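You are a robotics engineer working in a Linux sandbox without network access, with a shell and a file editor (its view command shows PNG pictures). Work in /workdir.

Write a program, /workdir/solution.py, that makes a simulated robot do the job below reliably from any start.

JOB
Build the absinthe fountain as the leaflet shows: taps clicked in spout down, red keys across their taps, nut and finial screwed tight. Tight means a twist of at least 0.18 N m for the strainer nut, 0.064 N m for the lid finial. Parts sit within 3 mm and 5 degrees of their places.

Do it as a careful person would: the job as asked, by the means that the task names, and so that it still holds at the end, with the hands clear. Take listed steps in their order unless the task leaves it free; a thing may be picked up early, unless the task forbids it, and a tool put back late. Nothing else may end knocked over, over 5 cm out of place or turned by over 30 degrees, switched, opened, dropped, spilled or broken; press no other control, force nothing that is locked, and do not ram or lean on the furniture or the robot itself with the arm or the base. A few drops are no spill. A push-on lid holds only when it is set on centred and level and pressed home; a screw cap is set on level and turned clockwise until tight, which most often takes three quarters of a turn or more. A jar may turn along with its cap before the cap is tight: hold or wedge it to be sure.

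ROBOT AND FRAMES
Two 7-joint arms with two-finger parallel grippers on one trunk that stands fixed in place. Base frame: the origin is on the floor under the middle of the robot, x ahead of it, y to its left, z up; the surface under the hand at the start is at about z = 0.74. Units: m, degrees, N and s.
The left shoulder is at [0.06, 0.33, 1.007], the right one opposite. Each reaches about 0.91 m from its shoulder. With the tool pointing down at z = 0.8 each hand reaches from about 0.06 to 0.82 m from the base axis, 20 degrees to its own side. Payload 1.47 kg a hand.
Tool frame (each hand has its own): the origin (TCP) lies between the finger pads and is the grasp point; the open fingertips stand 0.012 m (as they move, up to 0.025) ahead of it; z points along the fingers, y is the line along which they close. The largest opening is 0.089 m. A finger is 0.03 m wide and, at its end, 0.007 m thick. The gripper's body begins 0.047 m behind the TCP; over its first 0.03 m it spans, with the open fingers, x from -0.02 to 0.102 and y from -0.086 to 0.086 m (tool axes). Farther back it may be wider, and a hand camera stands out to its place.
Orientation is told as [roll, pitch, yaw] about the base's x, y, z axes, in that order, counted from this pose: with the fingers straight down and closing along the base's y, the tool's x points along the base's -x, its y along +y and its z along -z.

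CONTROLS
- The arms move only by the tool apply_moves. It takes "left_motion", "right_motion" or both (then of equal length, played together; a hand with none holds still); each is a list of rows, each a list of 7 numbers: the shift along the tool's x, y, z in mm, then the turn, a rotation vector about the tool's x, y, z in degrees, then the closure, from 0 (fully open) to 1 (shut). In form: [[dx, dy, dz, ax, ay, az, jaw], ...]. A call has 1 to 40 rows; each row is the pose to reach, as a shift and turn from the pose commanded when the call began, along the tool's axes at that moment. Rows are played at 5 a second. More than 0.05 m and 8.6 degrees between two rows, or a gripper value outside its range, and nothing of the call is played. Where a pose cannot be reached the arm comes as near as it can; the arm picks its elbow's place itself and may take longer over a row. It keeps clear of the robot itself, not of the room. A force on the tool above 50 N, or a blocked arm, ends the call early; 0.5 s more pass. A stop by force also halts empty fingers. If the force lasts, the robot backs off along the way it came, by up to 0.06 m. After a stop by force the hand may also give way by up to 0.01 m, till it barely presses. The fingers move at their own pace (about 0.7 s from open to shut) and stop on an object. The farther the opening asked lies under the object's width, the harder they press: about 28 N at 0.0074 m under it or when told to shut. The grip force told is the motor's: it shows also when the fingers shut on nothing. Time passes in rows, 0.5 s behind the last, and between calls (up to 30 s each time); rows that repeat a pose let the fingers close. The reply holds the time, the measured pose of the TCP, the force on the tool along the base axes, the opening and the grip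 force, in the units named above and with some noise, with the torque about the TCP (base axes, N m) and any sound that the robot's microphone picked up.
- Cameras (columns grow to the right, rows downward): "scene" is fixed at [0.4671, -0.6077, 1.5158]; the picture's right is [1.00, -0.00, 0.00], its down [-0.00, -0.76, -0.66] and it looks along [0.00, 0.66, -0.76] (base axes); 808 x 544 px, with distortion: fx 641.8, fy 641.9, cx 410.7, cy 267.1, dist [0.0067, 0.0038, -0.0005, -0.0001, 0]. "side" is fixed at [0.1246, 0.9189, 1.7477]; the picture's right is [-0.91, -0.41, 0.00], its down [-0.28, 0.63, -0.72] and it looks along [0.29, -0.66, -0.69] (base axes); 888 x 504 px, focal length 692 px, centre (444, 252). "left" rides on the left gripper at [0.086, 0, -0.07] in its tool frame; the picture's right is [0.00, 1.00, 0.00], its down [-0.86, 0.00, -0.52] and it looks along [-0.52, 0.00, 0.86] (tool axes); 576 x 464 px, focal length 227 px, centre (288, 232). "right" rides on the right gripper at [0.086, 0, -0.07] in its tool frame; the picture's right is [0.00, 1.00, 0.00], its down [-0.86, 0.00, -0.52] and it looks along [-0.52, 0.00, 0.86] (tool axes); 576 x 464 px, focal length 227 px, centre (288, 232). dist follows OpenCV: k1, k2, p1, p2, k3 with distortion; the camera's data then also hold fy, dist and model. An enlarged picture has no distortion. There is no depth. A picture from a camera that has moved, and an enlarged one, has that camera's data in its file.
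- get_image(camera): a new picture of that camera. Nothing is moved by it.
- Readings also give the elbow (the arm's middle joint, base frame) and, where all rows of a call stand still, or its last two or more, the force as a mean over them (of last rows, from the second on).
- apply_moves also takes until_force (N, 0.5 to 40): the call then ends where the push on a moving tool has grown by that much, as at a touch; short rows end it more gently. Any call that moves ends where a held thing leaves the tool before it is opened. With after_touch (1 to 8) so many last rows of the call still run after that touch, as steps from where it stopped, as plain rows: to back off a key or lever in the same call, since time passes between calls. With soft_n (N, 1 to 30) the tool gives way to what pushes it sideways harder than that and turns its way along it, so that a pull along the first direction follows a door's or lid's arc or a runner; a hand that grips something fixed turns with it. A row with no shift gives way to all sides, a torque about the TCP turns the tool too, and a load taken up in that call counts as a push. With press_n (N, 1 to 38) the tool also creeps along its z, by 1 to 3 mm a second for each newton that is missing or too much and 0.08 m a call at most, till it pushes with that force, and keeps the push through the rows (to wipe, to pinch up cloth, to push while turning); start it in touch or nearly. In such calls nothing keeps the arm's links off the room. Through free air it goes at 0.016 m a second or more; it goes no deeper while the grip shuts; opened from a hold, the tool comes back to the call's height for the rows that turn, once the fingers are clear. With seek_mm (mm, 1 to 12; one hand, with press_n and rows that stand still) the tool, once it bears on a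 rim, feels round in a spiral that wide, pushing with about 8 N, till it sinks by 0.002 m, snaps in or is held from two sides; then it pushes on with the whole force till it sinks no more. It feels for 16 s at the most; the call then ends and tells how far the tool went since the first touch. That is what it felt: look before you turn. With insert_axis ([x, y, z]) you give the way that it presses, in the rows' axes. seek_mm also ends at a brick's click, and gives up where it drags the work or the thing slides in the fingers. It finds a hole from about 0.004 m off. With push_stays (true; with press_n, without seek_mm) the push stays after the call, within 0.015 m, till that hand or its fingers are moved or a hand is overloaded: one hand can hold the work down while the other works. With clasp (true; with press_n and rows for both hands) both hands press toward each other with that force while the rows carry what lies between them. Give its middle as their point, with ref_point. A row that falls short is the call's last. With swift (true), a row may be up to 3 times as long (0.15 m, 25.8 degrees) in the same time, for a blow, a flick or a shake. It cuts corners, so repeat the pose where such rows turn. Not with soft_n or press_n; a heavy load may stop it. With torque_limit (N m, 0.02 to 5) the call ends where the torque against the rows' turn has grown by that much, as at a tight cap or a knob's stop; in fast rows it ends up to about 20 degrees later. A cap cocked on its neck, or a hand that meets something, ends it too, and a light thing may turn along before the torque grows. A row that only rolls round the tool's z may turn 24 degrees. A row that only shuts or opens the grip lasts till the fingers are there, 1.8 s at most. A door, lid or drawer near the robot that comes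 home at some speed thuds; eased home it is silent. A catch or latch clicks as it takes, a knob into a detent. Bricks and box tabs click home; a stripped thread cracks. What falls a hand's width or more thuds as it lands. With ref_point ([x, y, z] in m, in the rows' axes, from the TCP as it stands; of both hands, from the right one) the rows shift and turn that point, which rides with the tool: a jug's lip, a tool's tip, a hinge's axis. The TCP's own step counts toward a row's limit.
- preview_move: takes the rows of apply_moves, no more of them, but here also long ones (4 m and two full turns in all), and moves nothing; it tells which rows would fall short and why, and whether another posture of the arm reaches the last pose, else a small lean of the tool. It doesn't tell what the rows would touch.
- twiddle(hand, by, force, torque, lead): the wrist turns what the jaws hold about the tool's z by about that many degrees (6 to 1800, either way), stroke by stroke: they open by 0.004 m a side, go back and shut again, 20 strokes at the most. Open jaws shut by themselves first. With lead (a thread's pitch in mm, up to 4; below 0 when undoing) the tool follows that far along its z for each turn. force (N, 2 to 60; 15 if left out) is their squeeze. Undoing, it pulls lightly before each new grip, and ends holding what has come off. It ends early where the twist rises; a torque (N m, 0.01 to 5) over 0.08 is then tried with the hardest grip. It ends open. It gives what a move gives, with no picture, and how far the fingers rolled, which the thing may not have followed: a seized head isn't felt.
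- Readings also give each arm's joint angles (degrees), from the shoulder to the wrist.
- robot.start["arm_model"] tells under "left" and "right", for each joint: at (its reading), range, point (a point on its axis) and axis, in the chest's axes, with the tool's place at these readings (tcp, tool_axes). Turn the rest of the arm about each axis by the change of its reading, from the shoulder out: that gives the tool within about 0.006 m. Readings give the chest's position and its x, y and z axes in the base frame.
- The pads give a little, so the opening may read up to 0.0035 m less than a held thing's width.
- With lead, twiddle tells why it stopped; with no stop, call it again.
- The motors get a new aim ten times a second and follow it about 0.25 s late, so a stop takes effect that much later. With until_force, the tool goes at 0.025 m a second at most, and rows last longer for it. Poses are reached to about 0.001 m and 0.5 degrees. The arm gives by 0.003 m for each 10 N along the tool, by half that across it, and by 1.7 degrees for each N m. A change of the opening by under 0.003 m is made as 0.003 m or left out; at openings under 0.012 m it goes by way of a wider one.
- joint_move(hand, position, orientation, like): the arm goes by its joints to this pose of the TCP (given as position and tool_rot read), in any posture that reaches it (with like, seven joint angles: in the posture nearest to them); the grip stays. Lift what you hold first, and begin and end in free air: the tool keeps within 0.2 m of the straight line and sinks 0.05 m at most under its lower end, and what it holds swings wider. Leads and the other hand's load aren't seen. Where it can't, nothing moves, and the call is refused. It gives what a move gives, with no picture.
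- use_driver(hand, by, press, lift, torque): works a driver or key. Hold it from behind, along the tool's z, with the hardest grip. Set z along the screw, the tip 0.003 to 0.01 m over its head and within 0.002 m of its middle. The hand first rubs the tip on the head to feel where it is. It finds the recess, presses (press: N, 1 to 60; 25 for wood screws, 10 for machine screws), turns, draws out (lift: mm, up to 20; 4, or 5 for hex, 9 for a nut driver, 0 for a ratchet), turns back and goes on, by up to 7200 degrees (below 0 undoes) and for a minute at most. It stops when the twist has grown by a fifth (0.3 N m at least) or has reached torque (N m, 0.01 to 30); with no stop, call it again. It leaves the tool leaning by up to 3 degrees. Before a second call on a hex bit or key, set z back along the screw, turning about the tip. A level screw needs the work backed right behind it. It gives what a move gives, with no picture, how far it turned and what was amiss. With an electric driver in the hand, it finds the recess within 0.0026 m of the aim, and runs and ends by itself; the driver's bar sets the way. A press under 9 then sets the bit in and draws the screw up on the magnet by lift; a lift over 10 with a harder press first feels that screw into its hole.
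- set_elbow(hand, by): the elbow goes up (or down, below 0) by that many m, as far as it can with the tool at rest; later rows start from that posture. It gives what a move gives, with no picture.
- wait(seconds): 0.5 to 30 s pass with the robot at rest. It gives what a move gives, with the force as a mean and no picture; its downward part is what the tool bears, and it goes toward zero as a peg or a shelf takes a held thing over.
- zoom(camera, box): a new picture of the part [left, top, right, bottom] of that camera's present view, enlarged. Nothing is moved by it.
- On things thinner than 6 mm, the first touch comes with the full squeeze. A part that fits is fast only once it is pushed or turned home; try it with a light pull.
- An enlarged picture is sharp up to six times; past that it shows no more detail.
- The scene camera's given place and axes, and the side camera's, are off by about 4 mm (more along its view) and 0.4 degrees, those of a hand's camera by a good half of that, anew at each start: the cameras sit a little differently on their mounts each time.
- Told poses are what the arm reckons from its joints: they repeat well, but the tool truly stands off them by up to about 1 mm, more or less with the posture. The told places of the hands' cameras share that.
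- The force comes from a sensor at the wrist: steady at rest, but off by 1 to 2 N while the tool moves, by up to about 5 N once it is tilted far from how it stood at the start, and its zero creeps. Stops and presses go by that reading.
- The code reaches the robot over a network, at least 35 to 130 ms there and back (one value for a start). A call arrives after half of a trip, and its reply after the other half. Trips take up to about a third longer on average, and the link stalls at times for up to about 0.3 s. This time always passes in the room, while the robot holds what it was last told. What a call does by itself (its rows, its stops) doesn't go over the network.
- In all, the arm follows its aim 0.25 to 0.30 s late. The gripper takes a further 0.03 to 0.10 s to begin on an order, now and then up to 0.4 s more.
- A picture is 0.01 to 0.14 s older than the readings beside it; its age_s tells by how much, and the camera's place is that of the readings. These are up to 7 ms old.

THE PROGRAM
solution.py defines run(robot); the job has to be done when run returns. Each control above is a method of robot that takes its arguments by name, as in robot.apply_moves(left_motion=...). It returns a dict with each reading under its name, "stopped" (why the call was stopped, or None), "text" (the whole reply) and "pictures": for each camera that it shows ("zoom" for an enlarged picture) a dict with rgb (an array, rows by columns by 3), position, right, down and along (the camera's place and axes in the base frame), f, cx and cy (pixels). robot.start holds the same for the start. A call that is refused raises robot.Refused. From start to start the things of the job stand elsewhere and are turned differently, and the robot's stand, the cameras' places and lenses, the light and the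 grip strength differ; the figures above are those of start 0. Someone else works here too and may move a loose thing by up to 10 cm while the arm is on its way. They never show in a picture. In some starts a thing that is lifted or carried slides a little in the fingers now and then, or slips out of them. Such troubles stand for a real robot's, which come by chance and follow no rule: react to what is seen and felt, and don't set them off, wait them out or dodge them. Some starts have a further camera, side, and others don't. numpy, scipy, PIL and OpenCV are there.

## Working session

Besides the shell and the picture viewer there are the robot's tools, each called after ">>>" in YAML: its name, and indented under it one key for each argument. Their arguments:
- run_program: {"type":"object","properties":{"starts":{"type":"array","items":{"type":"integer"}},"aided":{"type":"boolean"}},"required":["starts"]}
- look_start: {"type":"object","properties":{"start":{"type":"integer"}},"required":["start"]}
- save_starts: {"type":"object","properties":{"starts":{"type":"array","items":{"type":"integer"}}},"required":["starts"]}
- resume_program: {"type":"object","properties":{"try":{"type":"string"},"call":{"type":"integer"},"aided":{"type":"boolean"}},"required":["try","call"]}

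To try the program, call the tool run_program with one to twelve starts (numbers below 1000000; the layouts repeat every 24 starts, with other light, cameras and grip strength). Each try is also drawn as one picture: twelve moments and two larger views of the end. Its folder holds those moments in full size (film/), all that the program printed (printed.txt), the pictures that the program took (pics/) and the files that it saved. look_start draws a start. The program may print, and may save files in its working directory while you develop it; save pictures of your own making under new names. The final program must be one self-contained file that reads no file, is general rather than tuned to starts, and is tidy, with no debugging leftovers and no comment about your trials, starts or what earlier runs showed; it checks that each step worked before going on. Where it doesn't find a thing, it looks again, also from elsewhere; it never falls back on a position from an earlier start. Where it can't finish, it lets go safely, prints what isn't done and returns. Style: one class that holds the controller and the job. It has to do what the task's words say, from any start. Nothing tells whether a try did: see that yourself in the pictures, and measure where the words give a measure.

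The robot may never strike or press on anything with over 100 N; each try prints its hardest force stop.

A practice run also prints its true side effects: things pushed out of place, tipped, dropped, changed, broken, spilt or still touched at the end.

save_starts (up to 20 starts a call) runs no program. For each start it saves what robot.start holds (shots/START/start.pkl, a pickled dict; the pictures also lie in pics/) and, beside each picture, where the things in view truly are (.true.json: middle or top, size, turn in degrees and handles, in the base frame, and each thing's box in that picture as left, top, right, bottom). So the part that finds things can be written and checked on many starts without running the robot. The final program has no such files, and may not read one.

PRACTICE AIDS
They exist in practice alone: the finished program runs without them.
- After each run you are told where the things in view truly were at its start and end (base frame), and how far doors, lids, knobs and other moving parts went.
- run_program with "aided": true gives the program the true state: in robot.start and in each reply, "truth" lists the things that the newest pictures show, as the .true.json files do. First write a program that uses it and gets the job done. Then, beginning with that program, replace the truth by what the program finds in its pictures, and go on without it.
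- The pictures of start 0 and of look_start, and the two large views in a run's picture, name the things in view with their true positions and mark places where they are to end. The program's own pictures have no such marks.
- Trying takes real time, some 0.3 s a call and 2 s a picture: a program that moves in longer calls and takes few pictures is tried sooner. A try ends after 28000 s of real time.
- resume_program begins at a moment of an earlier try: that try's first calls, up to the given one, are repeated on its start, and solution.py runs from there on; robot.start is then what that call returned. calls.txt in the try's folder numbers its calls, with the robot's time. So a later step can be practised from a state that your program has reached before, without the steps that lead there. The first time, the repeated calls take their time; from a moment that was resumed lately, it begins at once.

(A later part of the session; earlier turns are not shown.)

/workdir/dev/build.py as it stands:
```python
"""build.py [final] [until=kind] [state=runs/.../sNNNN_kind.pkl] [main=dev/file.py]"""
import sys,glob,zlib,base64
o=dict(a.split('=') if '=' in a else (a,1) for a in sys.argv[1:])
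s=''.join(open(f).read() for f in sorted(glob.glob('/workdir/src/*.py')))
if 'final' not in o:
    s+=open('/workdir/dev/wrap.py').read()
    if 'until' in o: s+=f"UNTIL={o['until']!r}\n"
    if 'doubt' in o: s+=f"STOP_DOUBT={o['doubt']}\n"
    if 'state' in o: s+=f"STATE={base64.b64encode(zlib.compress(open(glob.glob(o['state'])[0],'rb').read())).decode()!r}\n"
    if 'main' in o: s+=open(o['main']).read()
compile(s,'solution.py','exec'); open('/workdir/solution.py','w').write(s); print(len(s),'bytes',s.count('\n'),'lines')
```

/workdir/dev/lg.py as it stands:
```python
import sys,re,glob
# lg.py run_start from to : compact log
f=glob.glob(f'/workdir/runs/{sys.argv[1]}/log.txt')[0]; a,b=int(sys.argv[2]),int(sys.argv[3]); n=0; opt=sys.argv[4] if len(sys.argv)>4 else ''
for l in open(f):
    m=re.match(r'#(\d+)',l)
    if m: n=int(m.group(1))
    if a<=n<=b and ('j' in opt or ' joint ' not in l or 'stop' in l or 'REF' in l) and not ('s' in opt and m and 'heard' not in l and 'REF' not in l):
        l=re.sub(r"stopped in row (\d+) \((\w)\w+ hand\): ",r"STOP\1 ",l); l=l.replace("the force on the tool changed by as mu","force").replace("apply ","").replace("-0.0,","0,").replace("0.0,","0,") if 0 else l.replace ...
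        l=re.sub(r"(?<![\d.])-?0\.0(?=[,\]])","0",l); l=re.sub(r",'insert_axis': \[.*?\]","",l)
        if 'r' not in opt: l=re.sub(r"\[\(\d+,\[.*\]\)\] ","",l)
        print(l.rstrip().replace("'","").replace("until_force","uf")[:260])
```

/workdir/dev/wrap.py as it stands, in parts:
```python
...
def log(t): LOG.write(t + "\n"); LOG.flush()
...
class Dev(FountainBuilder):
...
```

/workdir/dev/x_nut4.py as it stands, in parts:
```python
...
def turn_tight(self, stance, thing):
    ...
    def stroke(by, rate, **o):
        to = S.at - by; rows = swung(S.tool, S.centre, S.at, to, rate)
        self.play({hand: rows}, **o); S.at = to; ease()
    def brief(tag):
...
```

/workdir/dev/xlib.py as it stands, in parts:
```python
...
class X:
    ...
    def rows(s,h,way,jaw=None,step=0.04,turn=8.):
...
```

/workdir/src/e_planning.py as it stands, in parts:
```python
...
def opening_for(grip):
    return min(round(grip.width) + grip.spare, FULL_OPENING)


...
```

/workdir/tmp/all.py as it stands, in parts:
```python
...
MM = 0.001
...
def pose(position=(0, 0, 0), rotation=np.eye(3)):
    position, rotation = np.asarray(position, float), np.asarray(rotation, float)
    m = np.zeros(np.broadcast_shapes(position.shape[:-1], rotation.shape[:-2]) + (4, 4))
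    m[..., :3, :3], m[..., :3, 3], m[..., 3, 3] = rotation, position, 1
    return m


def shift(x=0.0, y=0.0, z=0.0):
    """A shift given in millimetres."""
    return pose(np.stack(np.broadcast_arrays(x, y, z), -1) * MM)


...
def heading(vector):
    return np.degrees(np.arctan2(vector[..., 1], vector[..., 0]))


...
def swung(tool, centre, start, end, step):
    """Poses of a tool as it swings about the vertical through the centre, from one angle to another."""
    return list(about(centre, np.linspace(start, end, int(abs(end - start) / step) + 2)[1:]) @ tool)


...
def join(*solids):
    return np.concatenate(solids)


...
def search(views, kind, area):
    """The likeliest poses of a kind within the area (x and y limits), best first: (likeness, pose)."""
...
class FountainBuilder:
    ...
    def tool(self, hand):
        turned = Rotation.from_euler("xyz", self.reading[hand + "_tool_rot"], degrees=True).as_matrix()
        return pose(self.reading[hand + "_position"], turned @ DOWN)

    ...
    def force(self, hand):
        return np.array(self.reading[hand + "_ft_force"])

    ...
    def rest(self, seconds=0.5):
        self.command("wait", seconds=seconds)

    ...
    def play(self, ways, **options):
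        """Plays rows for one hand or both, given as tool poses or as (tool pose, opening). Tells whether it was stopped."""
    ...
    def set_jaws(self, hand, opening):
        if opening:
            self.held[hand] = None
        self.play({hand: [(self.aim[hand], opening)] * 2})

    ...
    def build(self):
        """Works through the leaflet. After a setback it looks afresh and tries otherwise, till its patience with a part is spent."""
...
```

```bash
cd /workdir && cat > dev/x_nut5.py <<'EOF'
def tr(b):
    T = b.robot._r.get_image(camera="scene")["truth"]; T = T.get("things", []) if isinstance(T, dict) else T
    d = {}; z = {}
    for t in T:
        n = t["name"].split()[-1]; m = t.get("centre") or t.get("top")
        if n in ("key", "hub", "nut", "bowl", "foot", "seal", "sleeve") and m[2] > 0.8: d.setdefault(n, []).append(round(t["yaw"])); z[n] = m[2]
    return d, z
def turn_tight(self, stance, thing):
    hand, swing, opening = stance.hand, stance.arc, opening_for(stance.grip)
    S = Record(tool=self.aim[hand], at=0.0, centre=thing.pose[:3, 3].copy(), zero=np.array([0, 0.3, -0.5]), foot=-90)
    def ease():
        d = 0.15 * MM * (self.force(hand) - S.zero); S.tool = pose(d) @ S.tool; S.centre = S.centre + d
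    def regrip(to):
        back = [self.aim[hand]] * 2 + swung(S.tool, S.centre, S.at, to, 22)
        self.play({hand: [(row, opening) for row in back + back[-1:] * 2] + [(back[-1], 0)] * 2}, swift=True); S.at = to; ease()
    def stroke(by, rate, down=0, **o):
        to = S.at - by; rows = swung(shift(z=-down) @ S.tool, S.centre, S.at, to, rate)
        self.play({hand: rows + rows[-1:]}, **o); S.at = to
        if not down: ease()
    def brief(tag):
        t, z = tr(self); S.foot = t.get("foot", [S.foot])[0]; rel = (t["nut"][0] - S.foot - 90 + 100) % 360 - 100
        M = self.reading[hand + "_moment"][2] + np.cross(self.tool(hand)[:3, 3] - S.centre, self.force(hand))[2]
        log(f"X {tag} at {S.at:.0f} rel {rel} foot {S.foot} M {M:.2f} F {self.reading[hand+'_ft_force']} hub {t['hub']} bowl {t['bowl']} keys {t.get('key')} z {z['nut']} {z['bowl']} {z['hub']}".replace(", ", ",")); return rel
    for k in range(16):
        regrip(swing.first); S.tool = shift(z=-0.37) @ S.tool; stroke(swing.first - swing.last, 7)
    regrip(swing.first); y = brief("start"); stroke((y - 115) % 360, 7)
    for rate, goal in [(24, 28), (8.5, 28), (16, 28)] * 2 + [(24, 15), (8.5, 15), (16, 15), (24, 38), (16, 38), (8.5, 38)]:
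        regrip(swing.first); y = brief("pre")
        stroke(min(y - goal, swing.first - swing.last), rate, swift=rate > 8.6); brief(f"PASS {rate} {goal}")
        self.set_jaws(hand, opening); self.rest(2); y = brief("    open")
        for _ in range(3):
            regrip(swing.last)
            self.play({hand: [shift(z=-d) @ self.aim[hand] for d in (1.5, 3, 3)]})
            stroke(-np.clip(115 - y, 5, 110), 16, 3, swift=True); y = brief("    undo")
            if y > 90: break
        else: break
    raise KeyboardInterrupt
Dev.turn_tight = turn_tight
def main(b): b.build()
EOF
ls runs/043_start8/s1*.pkl; python3 dev/build.py state=runs/043_start8/s1258_nut.pkl main=dev/x_nut5.py; grep -n "def swung" -A8 src/e_planning.py; grep -n "def arc" -A26 src/e_planning.py
```

```text
runs/043_start8/s1000_key.pkl
runs/043_start8/s1035_key.pkl
runs/043_start8/s1069_seal.pkl
runs/043_start8/s1155_bowl.pkl
runs/043_start8/s1195_nut.pkl
runs/043_start8/s1258_nut.pkl
runs/043_start8/s1581_nut.pkl
runs/043_start8/s1618_nut.pkl
runs/043_start8/s1785_lid.pkl
runs/043_start8/s1825_finial.pkl
176904 bytes 2210 lines
142:def arc(hand, joints, centre, solids, world):
143-    """The widest swing of a tool about the vertical through the centre, up to 120 degrees: its angles and postures."""
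144-    tool = forward(hand, joints)[0]
145-    postures, strains = {0: joints}, {0: 0.0}
146-    for sense in (1, -1):
147-        angles, before = sense * np.arange(10, 121, 10), joints
148-        for a, strain, options in zip(angles, *inverse(hand, about(centre, angles) @ tool)):
149-            jump = np.abs(options - before).max(1)
150-            spare = np.minimum(options * mirror(hand) - JOINT_LOW, JOINT_HIGH - options * mirror(hand)).min(1)
151-            costs = np.where((jump < 30) & (spare > 10), strain + jump / 30, np.inf)
152-            before = options[costs.argmin()]
153-            if costs.min() == np.inf or room(hand, before, solids, world) < 3 * MM:
154-                break
155-            postures[a], strains[a] = before, strain[costs.argmin()]
156-    while len(postures) > 13:
157-        del postures[max((min(postures), max(postures)), key=strains.get)]
158-    return Record(first=max(postures), last=min(postures), postures=list(postures.values()))
159-
160-
161-def between_hands(giver, taker):
162-    """How far two hands that grip the same thing stay apart while either comes in or backs off."""
163-    gaps = []
164-    for (tool, grip), (other, its_grip) in ((giver, taker), (taker, giver)):
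165-        standing = cKDTree(apply(other, hand_skin(round(its_grip.width))))
166-        gaps += [room_for(moved(tool @ shift(z=-back), gripper(opening_for(grip))), standing) for back in (0, 20, 40)]
167-    return min(gaps)
168-
```

>>> resume_program:
  try: "043_start8"
  call: 1258
  aided: true

```text
start 8: the program ran to its end; ended at 2924 s after 187 calls; force stops 0; side effects: af nut is still touched; picture: runs/049_start8/film.png
truly, at the start (base frame, m): stem sleeve middle [0.637, -0.027, 0.79], turned -6.0 degrees; tap hub middle [0.635, -0.116, 0.755], turned 0.0 degrees; tap key middle [0.525, -0.083, 0.756], turned 171.0 degrees; tap key middle [0.693, -0.236, 0.756], turned -102.0 degrees; tap key middle [0.68, -0.191, 0.756], turned -71.0 degrees; tap key middle [0.496, 0.086, 0.756], turned 32.0 degrees; bowl seal middle [0.879, -0.082, 0.744], turned -26.0 degrees; fountain bowl middle [0.684, 0.292, 0.782], turned -163.0 degrees; fountain lid middle [0.546, 0.247, 0.765], turned 94.0 degrees; drip tap middle [0.414, 0.322, 0.761], turned -91.0 degrees; drip tap middle [0.413, 0.27, 0.761], turned -91.0 degrees; drip tap middle [0.412, 0.218, 0.761], turned -91.0 degrees; drip tap middle [0.411, 0.166, 0.761], turned -91.0 degrees; strainer nut middle [0.742, 0.045, 0.752], turned -99.0 degrees; lid finial middle [0.707, -0.096, 0.751], turned 118.0 degrees; tap holder middle [0.418, 0.244, 0.748], turned -91.0 degrees
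truly, at the end (base frame, m): stem sleeve middle [0.621, 0.089, 0.83], turned -14.0 degrees; tap hub middle [0.621, 0.089, 0.895], turned -4.0 degrees; tap key middle [0.626, 0.16, 0.906], turned 2.0 degrees; tap key middle [0.406, 0.081, 0.747], turned -74.0 degrees; tap key middle [0.616, 0.018, 0.906], turned 7.0 degrees; tap key middle [0.692, 0.084, 0.906], turned 79.0 degrees; bowl seal middle [0.621, 0.089, 0.914], turned -22.0 degrees; fountain bowl middle [0.621, 0.09, 0.961], turned -173.0 degrees; fountain lid middle [0.546, 0.247, 0.765], turned 94.0 degrees; drip tap middle [0.556, 0.094, 0.885], turned -94.0 degrees; drip tap middle [0.625, 0.148, 0.889], turned 176.0 degrees; drip tap middle [0.617, 0.03, 0.889], turned -4.0 degrees; drip tap middle [0.68, 0.085, 0.889], turned 86.0 degrees; strainer nut middle [0.621, 0.089, 0.957], turned 113.0 degrees; lid finial middle [0.707, -0.096, 0.751], turned 118.0 degrees; fountain foot middle [0.621, 0.089, 0.837], turned -92.0 degrees
calls 1396 real 834 cpu 15
```

```bash
cd /workdir; grep -h "^X" runs/049_start8/log.txt | cut -c1-200 | head -70; tail -5 runs/049_start8/log.txt | cut -c1-300
```

```text
X start at 70 rel 180 foot -90 M 0.04 F [0.0,0.1,-0.7] hub [0] bowl [-168] keys [4,3,91] z 0.958 0.961 0.895
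X pre at 70 rel 115 foot -90 M 0.02 F [-0.7,0.1,-0.6] hub [0] bowl [-168] keys [4,3,91] z 0.957 0.961 0.895
X PASS 24 28 at -17 rel 37 foot -90 M 0.32 F [1.9,-0.9,-0.5] hub [0] bowl [-168] keys [4,3,91] z 0.957 0.961 0.895
X     open at -17 rel 37 foot -90 M 0.02 F [0.3,0.0,-0.6] hub [0] bowl [-168] keys [4,3,91] z 0.957 0.961 0.895
X     undo at 28 rel 115 foot -90 M -0.02 F [-2.3,1.5,4.9] hub [0] bowl [-168] keys [4,3,91] z 0.957 0.961 0.895
X pre at 70 rel 115 foot -90 M 0.04 F [-0.2,0.6,-0.8] hub [0] bowl [-168] keys [4,3,91] z 0.957 0.961 0.895
X PASS 8.5 28 at -17 rel 37 foot -90 M 0.30 F [-0.3,0.0,-0.3] hub [0] bowl [-169] keys [3,2,91] z 0.957 0.961 0.895
X     open at -17 rel 37 foot -90 M 0.02 F [0.5,0.1,-0.5] hub [0] bowl [-169] keys [3,2,91] z 0.957 0.961 0.895
X     undo at 28 rel 115 foot -90 M -0.02 F [-0.3,2.1,4.2] hub [0] bowl [-169] keys [4,2,91] z 0.957 0.961 0.895
X pre at 70 rel 115 foot -90 M 0.02 F [0.0,0.3,-0.5] hub [0] bowl [-169] keys [4,2,91] z 0.957 0.961 0.895
X PASS 16 28 at -17 rel 38 foot -90 M 0.31 F [1.6,-0.6,-0.9] hub [-1] bowl [-169] keys [3,2,91] z 0.957 0.961 0.895
X     open at -17 rel 38 foot -90 M 0.02 F [0.1,0.1,-0.5] hub [-1] bowl [-169] keys [3,2,90] z 0.957 0.961 0.895
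X     undo at 27 rel 115 foot -90 M -0.00 F [-1.0,0.9,3.3] hub [-1] bowl [-169] keys [3,2,91] z 0.957 0.961 0.895
X pre at 70 rel 114 foot -90 M 0.04 F [-0.8,0.3,-0.5] hub [-1] bowl [-169] keys [3,2,91] z 0.957 0.961 0.895
X PASS 24 28 at -16 rel 45 foot -90 M 0.22 F [1.2,-0.6,-0.9] hub [-1] bowl [-170] keys [3,3,90] z 0.957 0.961 0.895
X     open at -16 rel 45 foot -90 M -0.00 F [0.8,0.6,-1.0] hub [-1] bowl [-170] keys [3,3,90] z 0.957 0.961 0.895
X     undo at 20 rel 115 foot -90 M -0.00 F [-1.6,0.7,4.0] hub [-1] bowl [-170] keys [3,3,90] z 0.957 0.961 0.895
X pre at 70 rel 116 foot -90 M 0.03 F [0.8,-0.2,-0.1] hub [-1] bowl [-170] keys [3,3,90] z 0.957 0.961 0.895
X PASS 8.5 28 at -18 rel 36 foot -90 M 0.32 F [-0.2,0.6,-0.9] hub [-1] bowl [-170] keys [3,2,90] z 0.957 0.961 0.895
X     open at -18 rel 36 foot -90 M 0.03 F [0.1,-0.1,-0.8] hub [-1] bowl [-170] keys [3,2,90] z 0.957 0.961 0.895
X     undo at 29 rel 116 foot -90 M -0.01 F [-1.5,0.4,2.7] hub [-1] bowl [-170] keys [3,2,90] z 0.957 0.961 0.895
X pre at 70 rel 115 foot -90 M 0.03 F [1.0,0.4,-0.4] hub [-1] bowl [-170] keys [3,2,90] z 0.957 0.961 0.895
X PASS 16 28 at -17 rel 43 foot -90 M 0.20 F [2.5,-0.4,0.3] hub [-2] bowl [-170] keys [3,9,82] z 0.957 0.961 0.895
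X     open at -17 rel 43 foot -90 M 0.02 F [0.2,0.0,-0.9] hub [-2] bowl [-170] keys [3,9,82] z 0.957 0.961 0.895
X     undo at 22 rel 115 foot -90 M -0.00 F [-1.9,0.8,3.3] hub [-2] bowl [-170] keys [3,9,82] z 0.957 0.961 0.895
X pre at 70 rel 115 foot -90 M 0.03 F [0.9,-0.3,-0.2] hub [-2] bowl [-170] keys [3,9,82] z 0.957 0.961 0.895
X PASS 24 15 at -30 rel 36 foot -90 M 0.20 F [0.8,-0.6,-0.3] hub [-2] bowl [-170] keys [3,9,82] z 0.957 0.961 0.895
X     open at -30 rel 36 foot -90 M 0.02 F [0.2,-0.2,-0.7] hub [-2] bowl [-170] keys [3,9,82] z 0.957 0.961 0.895
X     undo at 29 rel 115 foot -90 M -0.00 F [-1.3,0.7,2.3] hub [-2] bowl [-170] keys [3,9,82] z 0.957 0.961 0.895
X pre at 70 rel 115 foot -90 M 0.03 F [0.0,1.7,0.0] hub [-2] bowl [-170] keys [3,9,82] z 0.957 0.961 0.895
X PASS 8.5 15 at -30 rel 37 foot -92 M 0.19 F [-2.1,-0.5,-0.5] hub [-3] bowl [-172] keys [2,7,80] z 0.957 0.961 0.895
X     open at -30 rel 37 foot -92 M 0.01 F [0.3,0.3,-0.9] hub [-3] bowl [-172] keys [2,7,80] z 0.957 0.961 0.895
X     undo at 28 rel 115 foot -92 M -0.01 F [-5.4,1.0,4.7] hub [-3] bowl [-172] keys [2,7,80] z 0.957 0.961 0.895
X pre at 70 rel 115 foot -92 M 0.03 F [0.3,0.1,-0.4] hub [-3] bowl [-172] keys [2,7,80] z 0.957 0.961 0.895
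X PASS 16 15 at -30 rel 35 foot -92 M 0.22 F [-0.1,-1.6,-0.4] hub [-3] bowl [-172] keys [2,7,80] z 0.957 0.961 0.895
X     open at -30 rel 35 foot -92 M 0.02 F [0.0,0.3,-0.6] hub [-3] bowl [-172] keys [2,7,80] z 0.957 0.961 0.895
X     undo at 30 rel 116 foot -92 M -0.02 F [-3.8,1.6,3.9] hub [-3] bowl [-172] keys [2,7,80] z 0.957 0.961 0.895
X pre at 70 rel 116 foot -92 M 0.03 F [-0.1,-1.5,-0.9] hub [-3] bowl [-172] keys [2,7,80] z 0.957 0.961 0.895
X PASS 24 38 at -8 rel 42 foot -92 M 0.31 F [-0.1,-0.9,-0.4] hub [-3] bowl [-172] keys [2,7,80] z 0.957 0.961 0.895
X     open at -8 rel 42 foot -92 M 0.03 F [-0.3,0.0,-0.6] hub [-4] bowl [-172] keys [2,7,80] z 0.957 0.961 0.895
X     undo at 23 rel 114 foot -92 M -0.00 F [-2.1,1.5,4.6] hub [-3] bowl [-172] keys [2,7,80] z 0.957 0.961 0.895
X pre at 70 rel 114 foot -92 M 0.03 F [0.7,0.2,-0.5] hub [-3] bowl [-172] keys [2,7,80] z 0.957 0.961 0.895
X PASS 16 38 at -6 rel 44 foot -92 M 0.17 F [0.8,-0.1,-0.8] hub [-4] bowl [-173] keys [2,7,80] z 0.957 0.961 0.895
X     open at -6 rel 44 foot -92 M 0.02 F [0.1,0.2,-0.8] hub [-4] bowl [-173] keys [2,7,80] z 0.957 0.961 0.895
X     undo at 21 rel 115 foot -92 M -0.00 F [-2.0,0.1,2.8] hub [-4] bowl [-173] keys [2,7,80] z 0.957 0.961 0.895
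X pre at 70 rel 115 foot -92 M 0.04 F [-1.1,0.8,-0.9] hub [-4] bowl [-173] keys [2,7,80] z 0.957 0.961 0.895
X PASS 8.5 38 at -7 rel 43 foot -92 M 0.15 F [-0.2,0.7,-0.8] hub [-4] bowl [-173] keys [2,7,79] z 0.957 0.961 0.895
X     open at -7 rel 43 foot -92 M 0.02 F [-0.1,0.3,-0.7] hub [-4] bowl [-173] keys [2,7,79] z 0.957 0.961 0.895
X     undo at 22 rel 115 foot -92 M -0.02 F [-1.6,0.7,3.1] hub [-4] bowl [-173] keys [2,7,79] z 0.957 0.961 0.895
X     open at -7 rel 43 foot -92 M 0.02 F [-0.1,0.3,-0.7] hub [-4] bowl [-173] keys [2,7,79] z 0.957 0.961 0.895
#1394 2920.8 apply [(8,[0.5,-1.6,0.1,-7.5,0.0,42.3,1.0])] {'swift': True} l p=[620.1,90.7,996.4] r=[-0.1,9.9,100.1] F=[0.4,-0.9,-0.5] M=[-0.03,0.04,0.01] w=25.6  
#1395 2922.0 apply [(3,[-0.5,0.0,3.0,-0.0,0.0,-0.0,1.0])]  l p=[620.1,90.7,996.3] r=[-0.1,9.9,100.1] F=[-1.3,0.3,3.4] M=[-0.03,0.16,-0.02] w=25.6  
#1396 2923.9 apply [(6,[1.7,2.1,0.3,12.5,-0.0,-70.9,1.0])] {'swift': True} l p=[618.3,88.8,996.5] r=[-0.1,9.9,172.2] F=[-1.6,0.7,3.1] M=[0.0,0.21,-0.02] w=25.6  
X     undo at 22 rel 115 foot -92 M -0.02 F [-1.6,0.7,3.1] hub [-4] bowl [-173] keys [2,7,79] z 0.957 0.961 0.895
```

```bash
cd /workdir && python3 - <<'EOF'
s=open('dev/x_nut5.py').read()
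a=s.index("    for rate, goal in"); b=s.index("    raise KeyboardInterrupt")
s=s[:a]+'''    for first, limit in [(0, .22), (55, .22), (0, .1), (62, .22), (0, .22), (48, .22), (0, .1), (66, .22), (0, .3), (55, .22), (0, .1), (62, .1), (0, .22), (0, .3)]:
        regrip(swing.first); y = brief("pre")
        if first:
            stroke(y - (115 - first) , 8.5); brief(f"PART {first}"); regrip(swing.first)
        st = self.play({hand: swung(S.tool, S.centre, S.at, swing.last, 8.5)}, torque_limit=limit)
        S.at = heading(self.aim[hand][:3, :3] @ S.tool[0, :3]); brief(f"STOP {limit} {st}")
        if S.at - 24 < swing.last: regrip(swing.first)
        stroke(24, 24, swift=True); brief("    push")
        self.set_jaws(hand, opening); y = brief("    open")
        for _ in range(3):
            regrip(swing.last)
            self.play({hand: [shift(z=-d) @ self.aim[hand] for d in (1.5, 3, 3)]})
            stroke(-np.clip(115 - y, 5, 110), 16, 3, swift=True); y = brief("    undo")
            if y > 90: break
        else: break
'''+s[b:]
s=s.replace("self.play({hand: rows + rows[-1:]}, **o)","self.play({hand: rows}, **o)")
open('dev/x_nut6.py','w').write(s)
EOF
python3 dev/build.py state=runs/043_start8/s1258_nut.pkl main=dev/x_nut6.py
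```

```text
177217 bytes 2215 lines
```

>>> resume_program:
  try: "043_start8"
  call: 1258
  aided: true

```text
start 8: the program ran to its end; ended at 2964 s after 241 calls; force stops 0; side effects: af nut is still touched; picture: runs/050_start8/film.png
truly, at the start (base frame, m): stem sleeve middle [0.637, -0.027, 0.79], turned -6.0 degrees; tap hub middle [0.635, -0.116, 0.755], turned 0.0 degrees; tap key middle [0.525, -0.083, 0.756], turned 171.0 degrees; tap key middle [0.693, -0.236, 0.756], turned -102.0 degrees; tap key middle [0.68, -0.191, 0.756], turned -71.0 degrees; tap key middle [0.496, 0.086, 0.756], turned 32.0 degrees; bowl seal middle [0.879, -0.082, 0.744], turned -26.0 degrees; fountain bowl middle [0.684, 0.292, 0.782], turned -163.0 degrees; fountain lid middle [0.546, 0.247, 0.765], turned 94.0 degrees; drip tap middle [0.414, 0.322, 0.761], turned -91.0 degrees; drip tap middle [0.413, 0.27, 0.761], turned -91.0 degrees; drip tap middle [0.412, 0.218, 0.761], turned -91.0 degrees; drip tap middle [0.411, 0.166, 0.761], turned -91.0 degrees; strainer nut middle [0.742, 0.045, 0.752], turned -99.0 degrees; lid finial middle [0.707, -0.096, 0.751], turned 118.0 degrees; tap holder middle [0.418, 0.244, 0.748], turned -91.0 degrees
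truly, at the end (base frame, m): stem sleeve middle [0.621, 0.089, 0.83], turned -14.0 degrees; tap hub middle [0.62, 0.089, 0.895], turned -7.0 degrees; tap key middle [0.629, 0.16, 0.906], turned -24.0 degrees; tap key middle [0.406, 0.081, 0.747], turned -74.0 degrees; tap key middle [0.612, 0.018, 0.906], turned 4.0 degrees; tap key middle [0.692, 0.08, 0.906], turned 93.0 degrees; bowl seal middle [0.621, 0.088, 0.914], turned -25.0 degrees; fountain bowl middle [0.621, 0.09, 0.961], turned -177.0 degrees; fountain lid middle [0.546, 0.247, 0.765], turned 94.0 degrees; drip tap middle [0.555, 0.097, 0.885], turned -97.0 degrees; drip tap middle [0.627, 0.148, 0.889], turned 173.0 degrees; drip tap middle [0.613, 0.03, 0.889], turned -7.0 degrees; drip tap middle [0.679, 0.082, 0.889], turned 83.0 degrees; strainer nut middle [0.62, 0.089, 0.957], turned 113.0 degrees; lid finial middle [0.707, -0.096, 0.751], turned 118.0 degrees; fountain foot middle [0.62, 0.089, 0.837], turned -92.0 degrees
calls 1422 real 989 cpu 16
```

```bash
cd /workdir; grep -h "^X" runs/050_start8/log.txt | grep -v "pre at" | sed 's/ z 0.*//' | cut -c1-160 | head -80
```

```text
X start at 70 rel 181 foot -90 M 0.01 F [-0.6,-0.6,-0.5] hub [0] bowl [-168] keys [4,3,91]
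X STOP 0.22 True at 10 rel 66 foot -91 M -0.02 F [0.7,0.3,-0.5] hub [0] bowl [-168] keys [1,11,89]
X     push at -14 rel 43 foot -91 M 0.36 F [3.3,-1.4,-0.4] hub [0] bowl [-168] keys [1,11,89]
X     open at -14 rel 42 foot -91 M 0.02 F [0.3,0.3,-0.7] hub [0] bowl [-168] keys [1,11,89]
X     undo at 23 rel 116 foot -91 M -0.01 F [-1.2,1.0,4.0] hub [0] bowl [-168] keys [1,11,89]
X PART 55 at 14 rel 65 foot -91 M 0.03 F [0.9,0.1,-0.8] hub [-5] bowl [-172] keys [-23,6,99]
X STOP 0.22 True at 43 rel 51 foot -91 M -0.17 F [2.1,0.1,-0.4] hub [-5] bowl [-172] keys [-24,7,93]
X     push at 19 rel 49 foot -92 M 0.16 F [2.3,-1.6,0.4] hub [-6] bowl [-173] keys [-23,5,94]
X     open at 19 rel 49 foot -92 M 0.01 F [0.2,0.7,-0.8] hub [-6] bowl [-173] keys [-23,5,94]
X     undo at 16 rel 115 foot -92 M -0.01 F [-0.9,0.5,4.1] hub [-6] bowl [-173] keys [-23,5,94]
X STOP 0.1 True at 16 rel 61 foot -92 M 0.04 F [0.9,0.3,-0.3] hub [-6] bowl [-173] keys [-23,5,94]
X     push at -8 rel 39 foot -92 M 0.26 F [-0.2,-1.9,-0.5] hub [-6] bowl [-173] keys [-23,5,94]
X     open at -8 rel 39 foot -92 M 0.01 F [0.5,0.6,-0.4] hub [-6] bowl [-173] keys [-23,5,94]
X     undo at 26 rel 115 foot -92 M -0.00 F [-1.9,0.3,2.8] hub [-6] bowl [-173] keys [-23,5,94]
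X PART 62 at 8 rel 53 foot -92 M 0.14 F [1.1,0.6,-0.4] hub [-6] bowl [-174] keys [-23,5,94]
X STOP 0.22 True at 53 rel 36 foot -92 M -0.20 F [0.6,0.5,-0.6] hub [-6] bowl [-174] keys [-23,5,94]
X     push at 29 rel 27 foot -92 M 0.32 F [3.5,-1.9,-1.1] hub [-6] bowl [-174] keys [-23,5,94]
X     open at 29 rel 26 foot -92 M 0.02 F [-0.2,0.1,-0.9] hub [-6] bowl [-174] keys [-23,5,94]
X     undo at 39 rel 115 foot -92 M -0.01 F [-5.6,2.5,3.6] hub [-6] bowl [-174] keys [-23,5,94]
X STOP 0.22 True at -2 rel 43 foot -92 M -0.13 F [-0.3,-0.3,-0.4] hub [-6] bowl [-174] keys [-23,5,94]
X     push at -26 rel 30 foot -92 M 0.49 F [-1.1,-1.9,-0.3] hub [-6] bowl [-174] keys [-23,5,93]
X     open at -26 rel 30 foot -92 M 0.02 F [0.2,0.1,-0.6] hub [-6] bowl [-174] keys [-23,5,93]
X     undo at 35 rel 115 foot -92 M -0.00 F [-2.2,0.1,2.8] hub [-6] bowl [-174] keys [-23,5,93]
X PART 48 at 22 rel 67 foot -92 M 0.06 F [-2.5,2.3,-0.1] hub [-6] bowl [-174] keys [-23,5,93]
X STOP 0.22 True at 40 rel 37 foot -92 M -0.22 F [0.1,0.3,-0.4] hub [-6] bowl [-174] keys [-23,5,93]
X     push at 16 rel 27 foot -92 M 0.43 F [1.0,-1.5,-0.8] hub [-6] bowl [-174] keys [-23,5,93]
X     open at 16 rel 27 foot -92 M 0.02 F [0.4,-0.1,-0.6] hub [-6] bowl [-175] keys [-23,5,93]
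X     undo at 38 rel 115 foot -92 M -0.00 F [-1.3,0.4,3.4] hub [-6] bowl [-174] keys [-23,5,93]
X STOP 0.1 True at 13 rel 58 foot -92 M -0.07 F [0.5,0.5,-0.4] hub [-6] bowl [-174] keys [-23,5,93]
X     push at -11 rel 37 foot -92 M 0.30 F [0.2,0.0,-0.6] hub [-6] bowl [-175] keys [-23,5,93]
X     open at -11 rel 37 foot -92 M 0.02 F [0.3,0.2,-0.4] hub [-6] bowl [-175] keys [-23,5,93]
X     undo at 28 rel 115 foot -92 M -0.02 F [-2.4,1.3,3.2] hub [-6] bowl [-175] keys [-23,5,93]
X PART 66 at 4 rel 49 foot -92 M 0.16 F [0.4,0.1,-0.2] hub [-6] bowl [-175] keys [-23,5,93]
X STOP 0.22 True at 53 rel 36 foot -92 M -0.23 F [-0.3,1.2,-0.6] hub [-6] bowl [-175] keys [-23,5,93]
X     push at 29 rel 22 foot -92 M 0.33 F [0.0,-1.3,-0.6] hub [-6] bowl [-175] keys [-23,5,93]
X     open at 29 rel 22 foot -92 M 0.02 F [0.5,0.2,-0.8] hub [-6] bowl [-175] keys [-23,5,93]
X     undo at 43 rel 115 foot -92 M 0.01 F [-1.2,0.4,3.4] hub [-6] bowl [-175] keys [-23,5,93]
X STOP 0.3 True at -9 rel 40 foot -92 M -0.14 F [0.4,0.3,-0.6] hub [-7] bowl [-175] keys [-23,5,93]
X     push at -33 rel 27 foot -92 M 0.38 F [-0.6,-0.7,-1.0] hub [-7] bowl [-175] keys [-23,5,93]
X     open at -33 rel 27 foot -92 M 0.02 F [0.0,-0.1,-0.7] hub [-7] bowl [-175] keys [-23,4,93]
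X     undo at 38 rel 115 foot -92 M -0.02 F [-1.5,1.1,3.7] hub [-7] bowl [-175] keys [-23,5,93]
X PART 55 at 15 rel 60 foot -92 M 0.07 F [0.6,-0.1,-0.6] hub [-7] bowl [-175] keys [-23,5,93]
X STOP 0.22 True at 52 rel 41 foot -92 M -0.15 F [-0.6,0.8,-0.6] hub [-7] bowl [-176] keys [-23,4,93]
X     push at 28 rel 24 foot -92 M 0.21 F [1.2,1.5,-0.7] hub [-7] bowl [-176] keys [-23,4,93]
X     open at 28 rel 24 foot -92 M 0.02 F [-0.2,-0.2,-0.6] hub [-7] bowl [-176] keys [-23,4,93]
X     undo at 41 rel 115 foot -92 M -0.02 F [-1.4,1.5,3.6] hub [-7] bowl [-176] keys [-23,4,93]
X STOP 0.1 True at 20 rel 64 foot -92 M -0.03 F [-0.4,0.6,-0.9] hub [-7] bowl [-176] keys [-23,4,93]
X     push at -4 rel 41 foot -92 M 0.14 F [0.2,-0.5,-2.4] hub [-7] bowl [-176] keys [-24,4,93]
X     open at -4 rel 41 foot -92 M 0.03 F [0.1,-0.3,-0.7] hub [-7] bowl [-176] keys [-24,4,93]
X     undo at 24 rel 115 foot -92 M -0.00 F [-1.5,0.4,3.6] hub [-7] bowl [-176] keys [-23,4,93]
X PART 62 at 8 rel 53 foot -92 M 0.05 F [0.6,0.1,-2.7] hub [-7] bowl [-176] keys [-24,4,93]
X STOP 0.1 True at 57 rel 40 foot -92 M -0.13 F [0.3,0.9,0.4] hub [-7] bowl [-176] keys [-24,4,93]
X     push at 33 rel 19 foot -92 M 0.36 F [1.4,-0.6,1.6] hub [-7] bowl [-176] keys [-24,4,93]
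X     open at 33 rel 18 foot -92 M 0.01 F [0.2,0.4,-0.5] hub [-7] bowl [-176] keys [-24,4,93]
X     undo at 47 rel 115 foot -92 M -0.00 F [-1.7,1.2,2.9] hub [-7] bowl [-176] keys [-24,4,93]
X STOP 0.22 True at -1 rel 43 foot -92 M -0.17 F [0.9,1.1,-0.9] hub [-7] bowl [-176] keys [-24,4,93]
X     push at -25 rel 30 foot -92 M 0.42 F [-0.1,2.6,-0.8] hub [-7] bowl [-176] keys [-24,4,93]
X     open at -25 rel 30 foot -92 M 0.02 F [0.2,0.2,-0.6] hub [-7] bowl [-176] keys [-24,4,93]
X     undo at 35 rel 115 foot -92 M -0.02 F [-1.3,1.3,5.0] hub [-7] bowl [-176] keys [-24,4,93]
X STOP 0.3 True at -14 rel 37 foot -92 M -0.16 F [0.2,1.1,-0.9] hub [-7] bowl [-177] keys [-24,4,93]
X     push at -38 rel 25 foot -92 M 0.32 F [0.3,0.0,-0.2] hub [-7] bowl [-177] keys [-24,4,93]
X     open at -38 rel 25 foot -92 M 0.02 F [0.2,0.1,-0.5] hub [-7] bowl [-177] keys [-24,4,93]
X     undo at 40 rel 115 foot -92 M 0.02 F [-1.7,1.1,4.7] hub [-7] bowl [-177] keys [-24,4,93]
```

```bash
cd /workdir && for s in 1 6 8; do echo "start $s"; grep -n "press_n" runs/043_start$s/log.txt | head -8 | cut -d: -f1 | while read n; do sed -n "$((n-1)),$((n))p" runs/043_start$s/log.txt; done | awk '!s[$0]++' | sed "s/'insert_axis': \[[^]]*\]//" | cut -c1-230; done; ls runs/046_start8 | grep -v "^m[0-9]" | head -20
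```

```text
start 1
#1061 1989.5 joint   l p=[359.6,479.4,1119.7] r=[0.1,10.1,-160.1] F=[0.0,0.4,-0.1] M=[-0.08,-0.01,0.0] w=88.5  
#1062 1992.4 apply [(11,[1.2,1.7,0.2,13.8,-0.1,-68.6,1.0])] {'press_n': 4,} r p=[620.6,-63.8,1000.9] r=[0.0,11.6,-98.3] F=[-0.4,0.2,2.8] M=[-0.12,0.04,-0.43] w=25.5  
#1063 1996.5 apply [(18,[4.3,-0.4,0.9,-24.1,0.0,117.5,1.0])] {'press_n': 4,} r p=[619.7,-60.8,1000.6] r=[0.2,11.4,142.6] F=[-4.3,-4.0,3.7] M=[0.17,-0.05,0.02] w=25.5  
start 6
#1024 1880.3 joint   r p=[360.0,-480.0,1120.1] r=[-0.3,10.1,159.9] F=[-0.5,0.1,0.5] M=[-0.02,-0.05,-0.02] w=88.8  
#1025 1882.5 apply [(8,[2.1,5.7,1.2,23.9,0.3,-43.9,1.0])] {'press_n': 4,} l p=[681.7,-66.5,1000.4] r=[0.2,28.9,-163.8] F=[0.5,0.8,3.1] M=[-0.09,-0.08,-0.35] w=26.0  
#1026 1886.1 apply [(15,[7.8,-4.6,4.3,-48.3,-0.3,87.5,1.0])] {'press_n': 4,} l p=[686.7,-60.2,1000.1] r=[0.6,28.8,96.8] F=[-6.0,3.7,3.9] M=[0.33,0.0,0.02] w=26.0  
start 8
#1252 2538.2 joint   r p=[360.1,-479.3,1120.1] r=[-0.2,10.2,160.1] F=[0.2,-0.6,-0.1] M=[0.06,0.05,-0.03] w=88.8  
#1253 2541.2 apply [(11,[1.5,2.3,0.3,12.8,-0.6,-68.8,1.0])] {'press_n': 4,} l p=[619.1,88.5,1001.0] r=[-0.4,10.5,-140.5] F=[-0.5,1.5,3.3] M=[-0.03,0.09,-0.34] w=25.9  
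#1254 2545.5 apply [(18,[4.4,0.1,0.8,-21.9,0.8,118.0,1.0])] {'press_n': 4,} l p=[620.6,91.2,1000.8] r=[-0.2,10.2,100.1] F=[-6.0,3.3,3.2] M=[-0.08,-0.04,0.04] w=25.9  
#1860 3542.9 joint   l p=[359.6,480.5,1120.1] r=[0.3,10.0,-160.0] F=[-0.3,0.3,-0.5] M=[-0.03,-0.02,0.0] w=88.8  
#1861 3543.8 apply [(1,[0.0,0.0,0.0,-0.0,-0.0,0.0,1.0])] {'press_n': 4,} r p=[607.7,82.3,1055.5] r=[-3.8,-78.2,32.6] F=[0.3,-0.1,3.0] M=[-0.1,0.2,0.04] w=22.7  
#1862 3544.7 apply [(1,[0.0,-0.0,0.0,0.0,0.0,0.0,1.0])] {'press_n': 4,} r p=[607.7,82.3,1055.4] r=[-3.8,-78.2,32.7] F=[0.3,-0.1,4.0] M=[-0.08,0.18,0.03] w=22.7  
calls.txt
film
film.png
log.txt
pics
printed.txt
s1258_nut.pkl
solution.py
```

```bash
cd /workdir && cat > tmp/cnt.py <<'EOF'
import re,sys,numpy as np
for s in (1,6,8):
    L=open(f'runs/043_start{s}/log.txt').read().split('\n')
    i=[k for k,l in enumerate(L) if '== turning' in l][0]; print(L[i])
    prev=None; tot=0; out=[]
    for l in L[i:i+400]:
        m=re.search(r'apply .*? r=\[([-\d.]+),([-\d.]+),([-\d.]+)\] F=\[(.*?)\] M=\[(.*?)\] w=([\d.]+) ?(.*)',l)
        if not m: continue
        yaw=float(m[3])
        if 'torque_limit' in l:
            d=(prev-yaw)%360; d=d-360*(d>300); tot+=d; out.append(f"{tot:.0f}{'*'*bool(m[7].strip())}({m[5].split(',')[2]})")
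        prev=yaw
        if len(out)>24: break
    print(s,' '.join(out))
EOF
python3 tmp/cnt.py; grep -n "finial" runs/043_start8/log.txt | head -12 | cut -c1-200; python3 dev/lg.py 043_start8 1852 1868 | cut -c1-200
```

```text
== turning right lean 10 arc 70..-50 cost 4.2
1 120(-0.01) 240(0.0) 360(0.01) 481(-0.04) 600(-0.03) 721(-0.03) 841(0.0) 961(0.01) 1081(0.0) 1202(0.01) 1322(0.01) 1442(0.01) 1562(0.0) 1682(0.01) 1802(0.02) 1922(0.01) 2038*(-0.08) 2060*(-0.12) 2061*(-0.11) 2062*(-0.11) 2062*(-0.21) 2063*(-0.25) 2063*(-0.17)
== turning right lean 10 arc 50..-70 cost 4.9
6 120(0.02) 240(0.01) 360(0.02) 480(0.03) 600(0.02) 720(0.01) 840(0.03) 961(0.03) 1081(0.02) 1201(0.03) 1321(0.02) 1441(0.02) 1561(0.03) 1681(0.02) 1801(0.03) 1921(0.02) 2041(0.02) 2062*(-0.09) 2077*(-0.2)
== turning left lean 10 arc 70..-50 cost 4.1
8 120(0.03) 240(0.04) 360(0.05) 480(0.03) 601(0.06) 721(0.02) 841(0.03) 961(0.0) 1081(0.05) 1201(0.06) 1321(0.05) 1441(0.06) 1561(0.06) 1681(0.06) 1801(0.04) 1921(0.05) 2030*(-0.02) 2043*(-0.06) 2058*(-0.1) 2058*(-0.03) 2066*(-0.07) 2066*(-0.1) 2067*(-0.26)
18:   survey foot(621,89,0;0.60) bowl(686,292,0;0.39) lid(547,247,0;0.71) sleeve(638,-28,0;0.59) hub(635,-117,0;0.44) nut(737,10,88;0.57) key(525,-83,0;0.58) key(497,85,0;0.56) key(694,-236,0;0.49) ke
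450:   survey foot(622,89,0;0.60) bowl(687,291,0;0.49) lid(547,247,0;0.71) nut(738,11,88;0.63) key(525,-82,0;0.54) key(694,-236,0;0.53) key(680,-191,0;0.53) key(497,85,0;0.50) finial(724,-95,100;0.64)
491:   survey foot(621,89,0;0.60) bowl(687,291,0;0.49) lid(548,247,0;0.71) nut(737,11,88;0.60) key(680,-190,0;0.54) key(693,-235,0;0.51) key(525,-83,0;0.50) key(497,86,0;0.48) finial(724,-95,100;0.65)
703:   survey foot(622,91,0;0.60) bowl(687,292,0;0.37) lid(547,247,0;0.73) nut(737,10,88;0.56) key(525,-83,0;0.52) key(694,-237,0;0.49) finial(724,-96,100;0.64) tap holder(419,244,0;0.69) key holder(4
808:   survey foot(621,90,0;0.60) bowl(686,291,0;0.57) lid(547,247,0;0.64) nut(737,10,88;0.61) key(526,-83,0;0.56) finial(724,-94,100;0.62) tap holder(420,244,0;0.62) key holder(422,-44,0;0.70) seal(8
905:   survey foot(621,89,0;0.60) bowl(686,292,0;0.47) lid(547,248,0;0.67) nut(737,10,88;0.53) finial(723,-94,100;0.57) tap holder(419,245,0;0.71) key holder(421,-44,0;0.72) seal(879,-81,0;0.61)
1282:   survey foot(623,91,0;0.60) lid(547,247,0;0.67) finial(724,-94,100;0.59) tap holder(419,245,0;0.70) key holder(421,-44,0;0.67)
1401:== step finial at call 1825 clock 3477.2 real 5140 cpu 1055
1406:== take finial at [ 0.724 -0.094  0.754] w=23 right lean 20 cost 1.9 -> right lean 80 cost 1.9 
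1411:   m1835_11_finial q=0.80/185 d=[-0.0,-0.7,-0.8] r=[0.0,-0.0,-1.8]
1412:   m1835_12_finial q=0.44/85 d=[-2.9,0.0,0.0] r=[0.0,0.0,-0.0]
1413:   m1835_13_finial q=0.32/111 d=[3.4,-0.9,-0.0] r=[-0.0,0.0,4.4]
   m1857_14_finial q=0.75/1221 d=[-0.2,0.3,1.8] r=[0,0,0.4] q=0.63/186 d=[-1.6,-0.8,-1.0] r=[1.4,-1.4,-0.5]
#1858 3538.2  r p=[607.9,82.0,1067.5] r=[-2.5,-78.2,31.4] F=[0.7,-0.3,0.8] M=[-0.1,0.22,0.01] w=22.7
#1859 3540.6 {uf: 4} r p=[607.7,82.3,1055.4] r=[-2.6,-78.5,31.5] F=[0.6,0,1.8] M=[-0.11,0.18,0.02] w=22.7 STOP9 forcec
#1861 3543.8 {press_n: 4} r p=[607.7,82.3,1055.5] r=[-3.8,-78.2,32.6] F=[0.3,-0.1,3.0] M=[-0.1,0.2,0.04] w=22.7
#1862 3544.7 {press_n: 4} r p=[607.7,82.3,1055.4] r=[-3.8,-78.2,32.7] F=[0.3,-0.1,4.0] M=[-0.08,0.18,0.03] w=22.7
#1863 3546.9 {uf: 4} r p=[607.8,81.9,1066.8] r=[-3.8,-78.0,32.7] F=[0.4,-0.1,-0.7] M=[-0.09,0.19,0] w=22.7
#1864 3548.7  r p=[608.2,82.0,1091.5] r=[-3.7,-78.0,32.5] F=[0.3,0.1,-0.4] M=[-0.12,0.22,-0.04] w=22.7
#1865 3549.6  r p=[608.1,82.1,1091.3] r=[-3.8,-78.0,32.6] F=[0.1,0,-0.5] M=[-0.11,0.21,-0.03] w=22.7
== #1865 3550s SETBACK the finials thread doesnt take
== #1866 3550s SETBACK there is no place to set the finial down
== #1867 3554s SETBACK there is no place to set the finial down
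== #1868 3559s SETBACK there is no place to set the finial down
```

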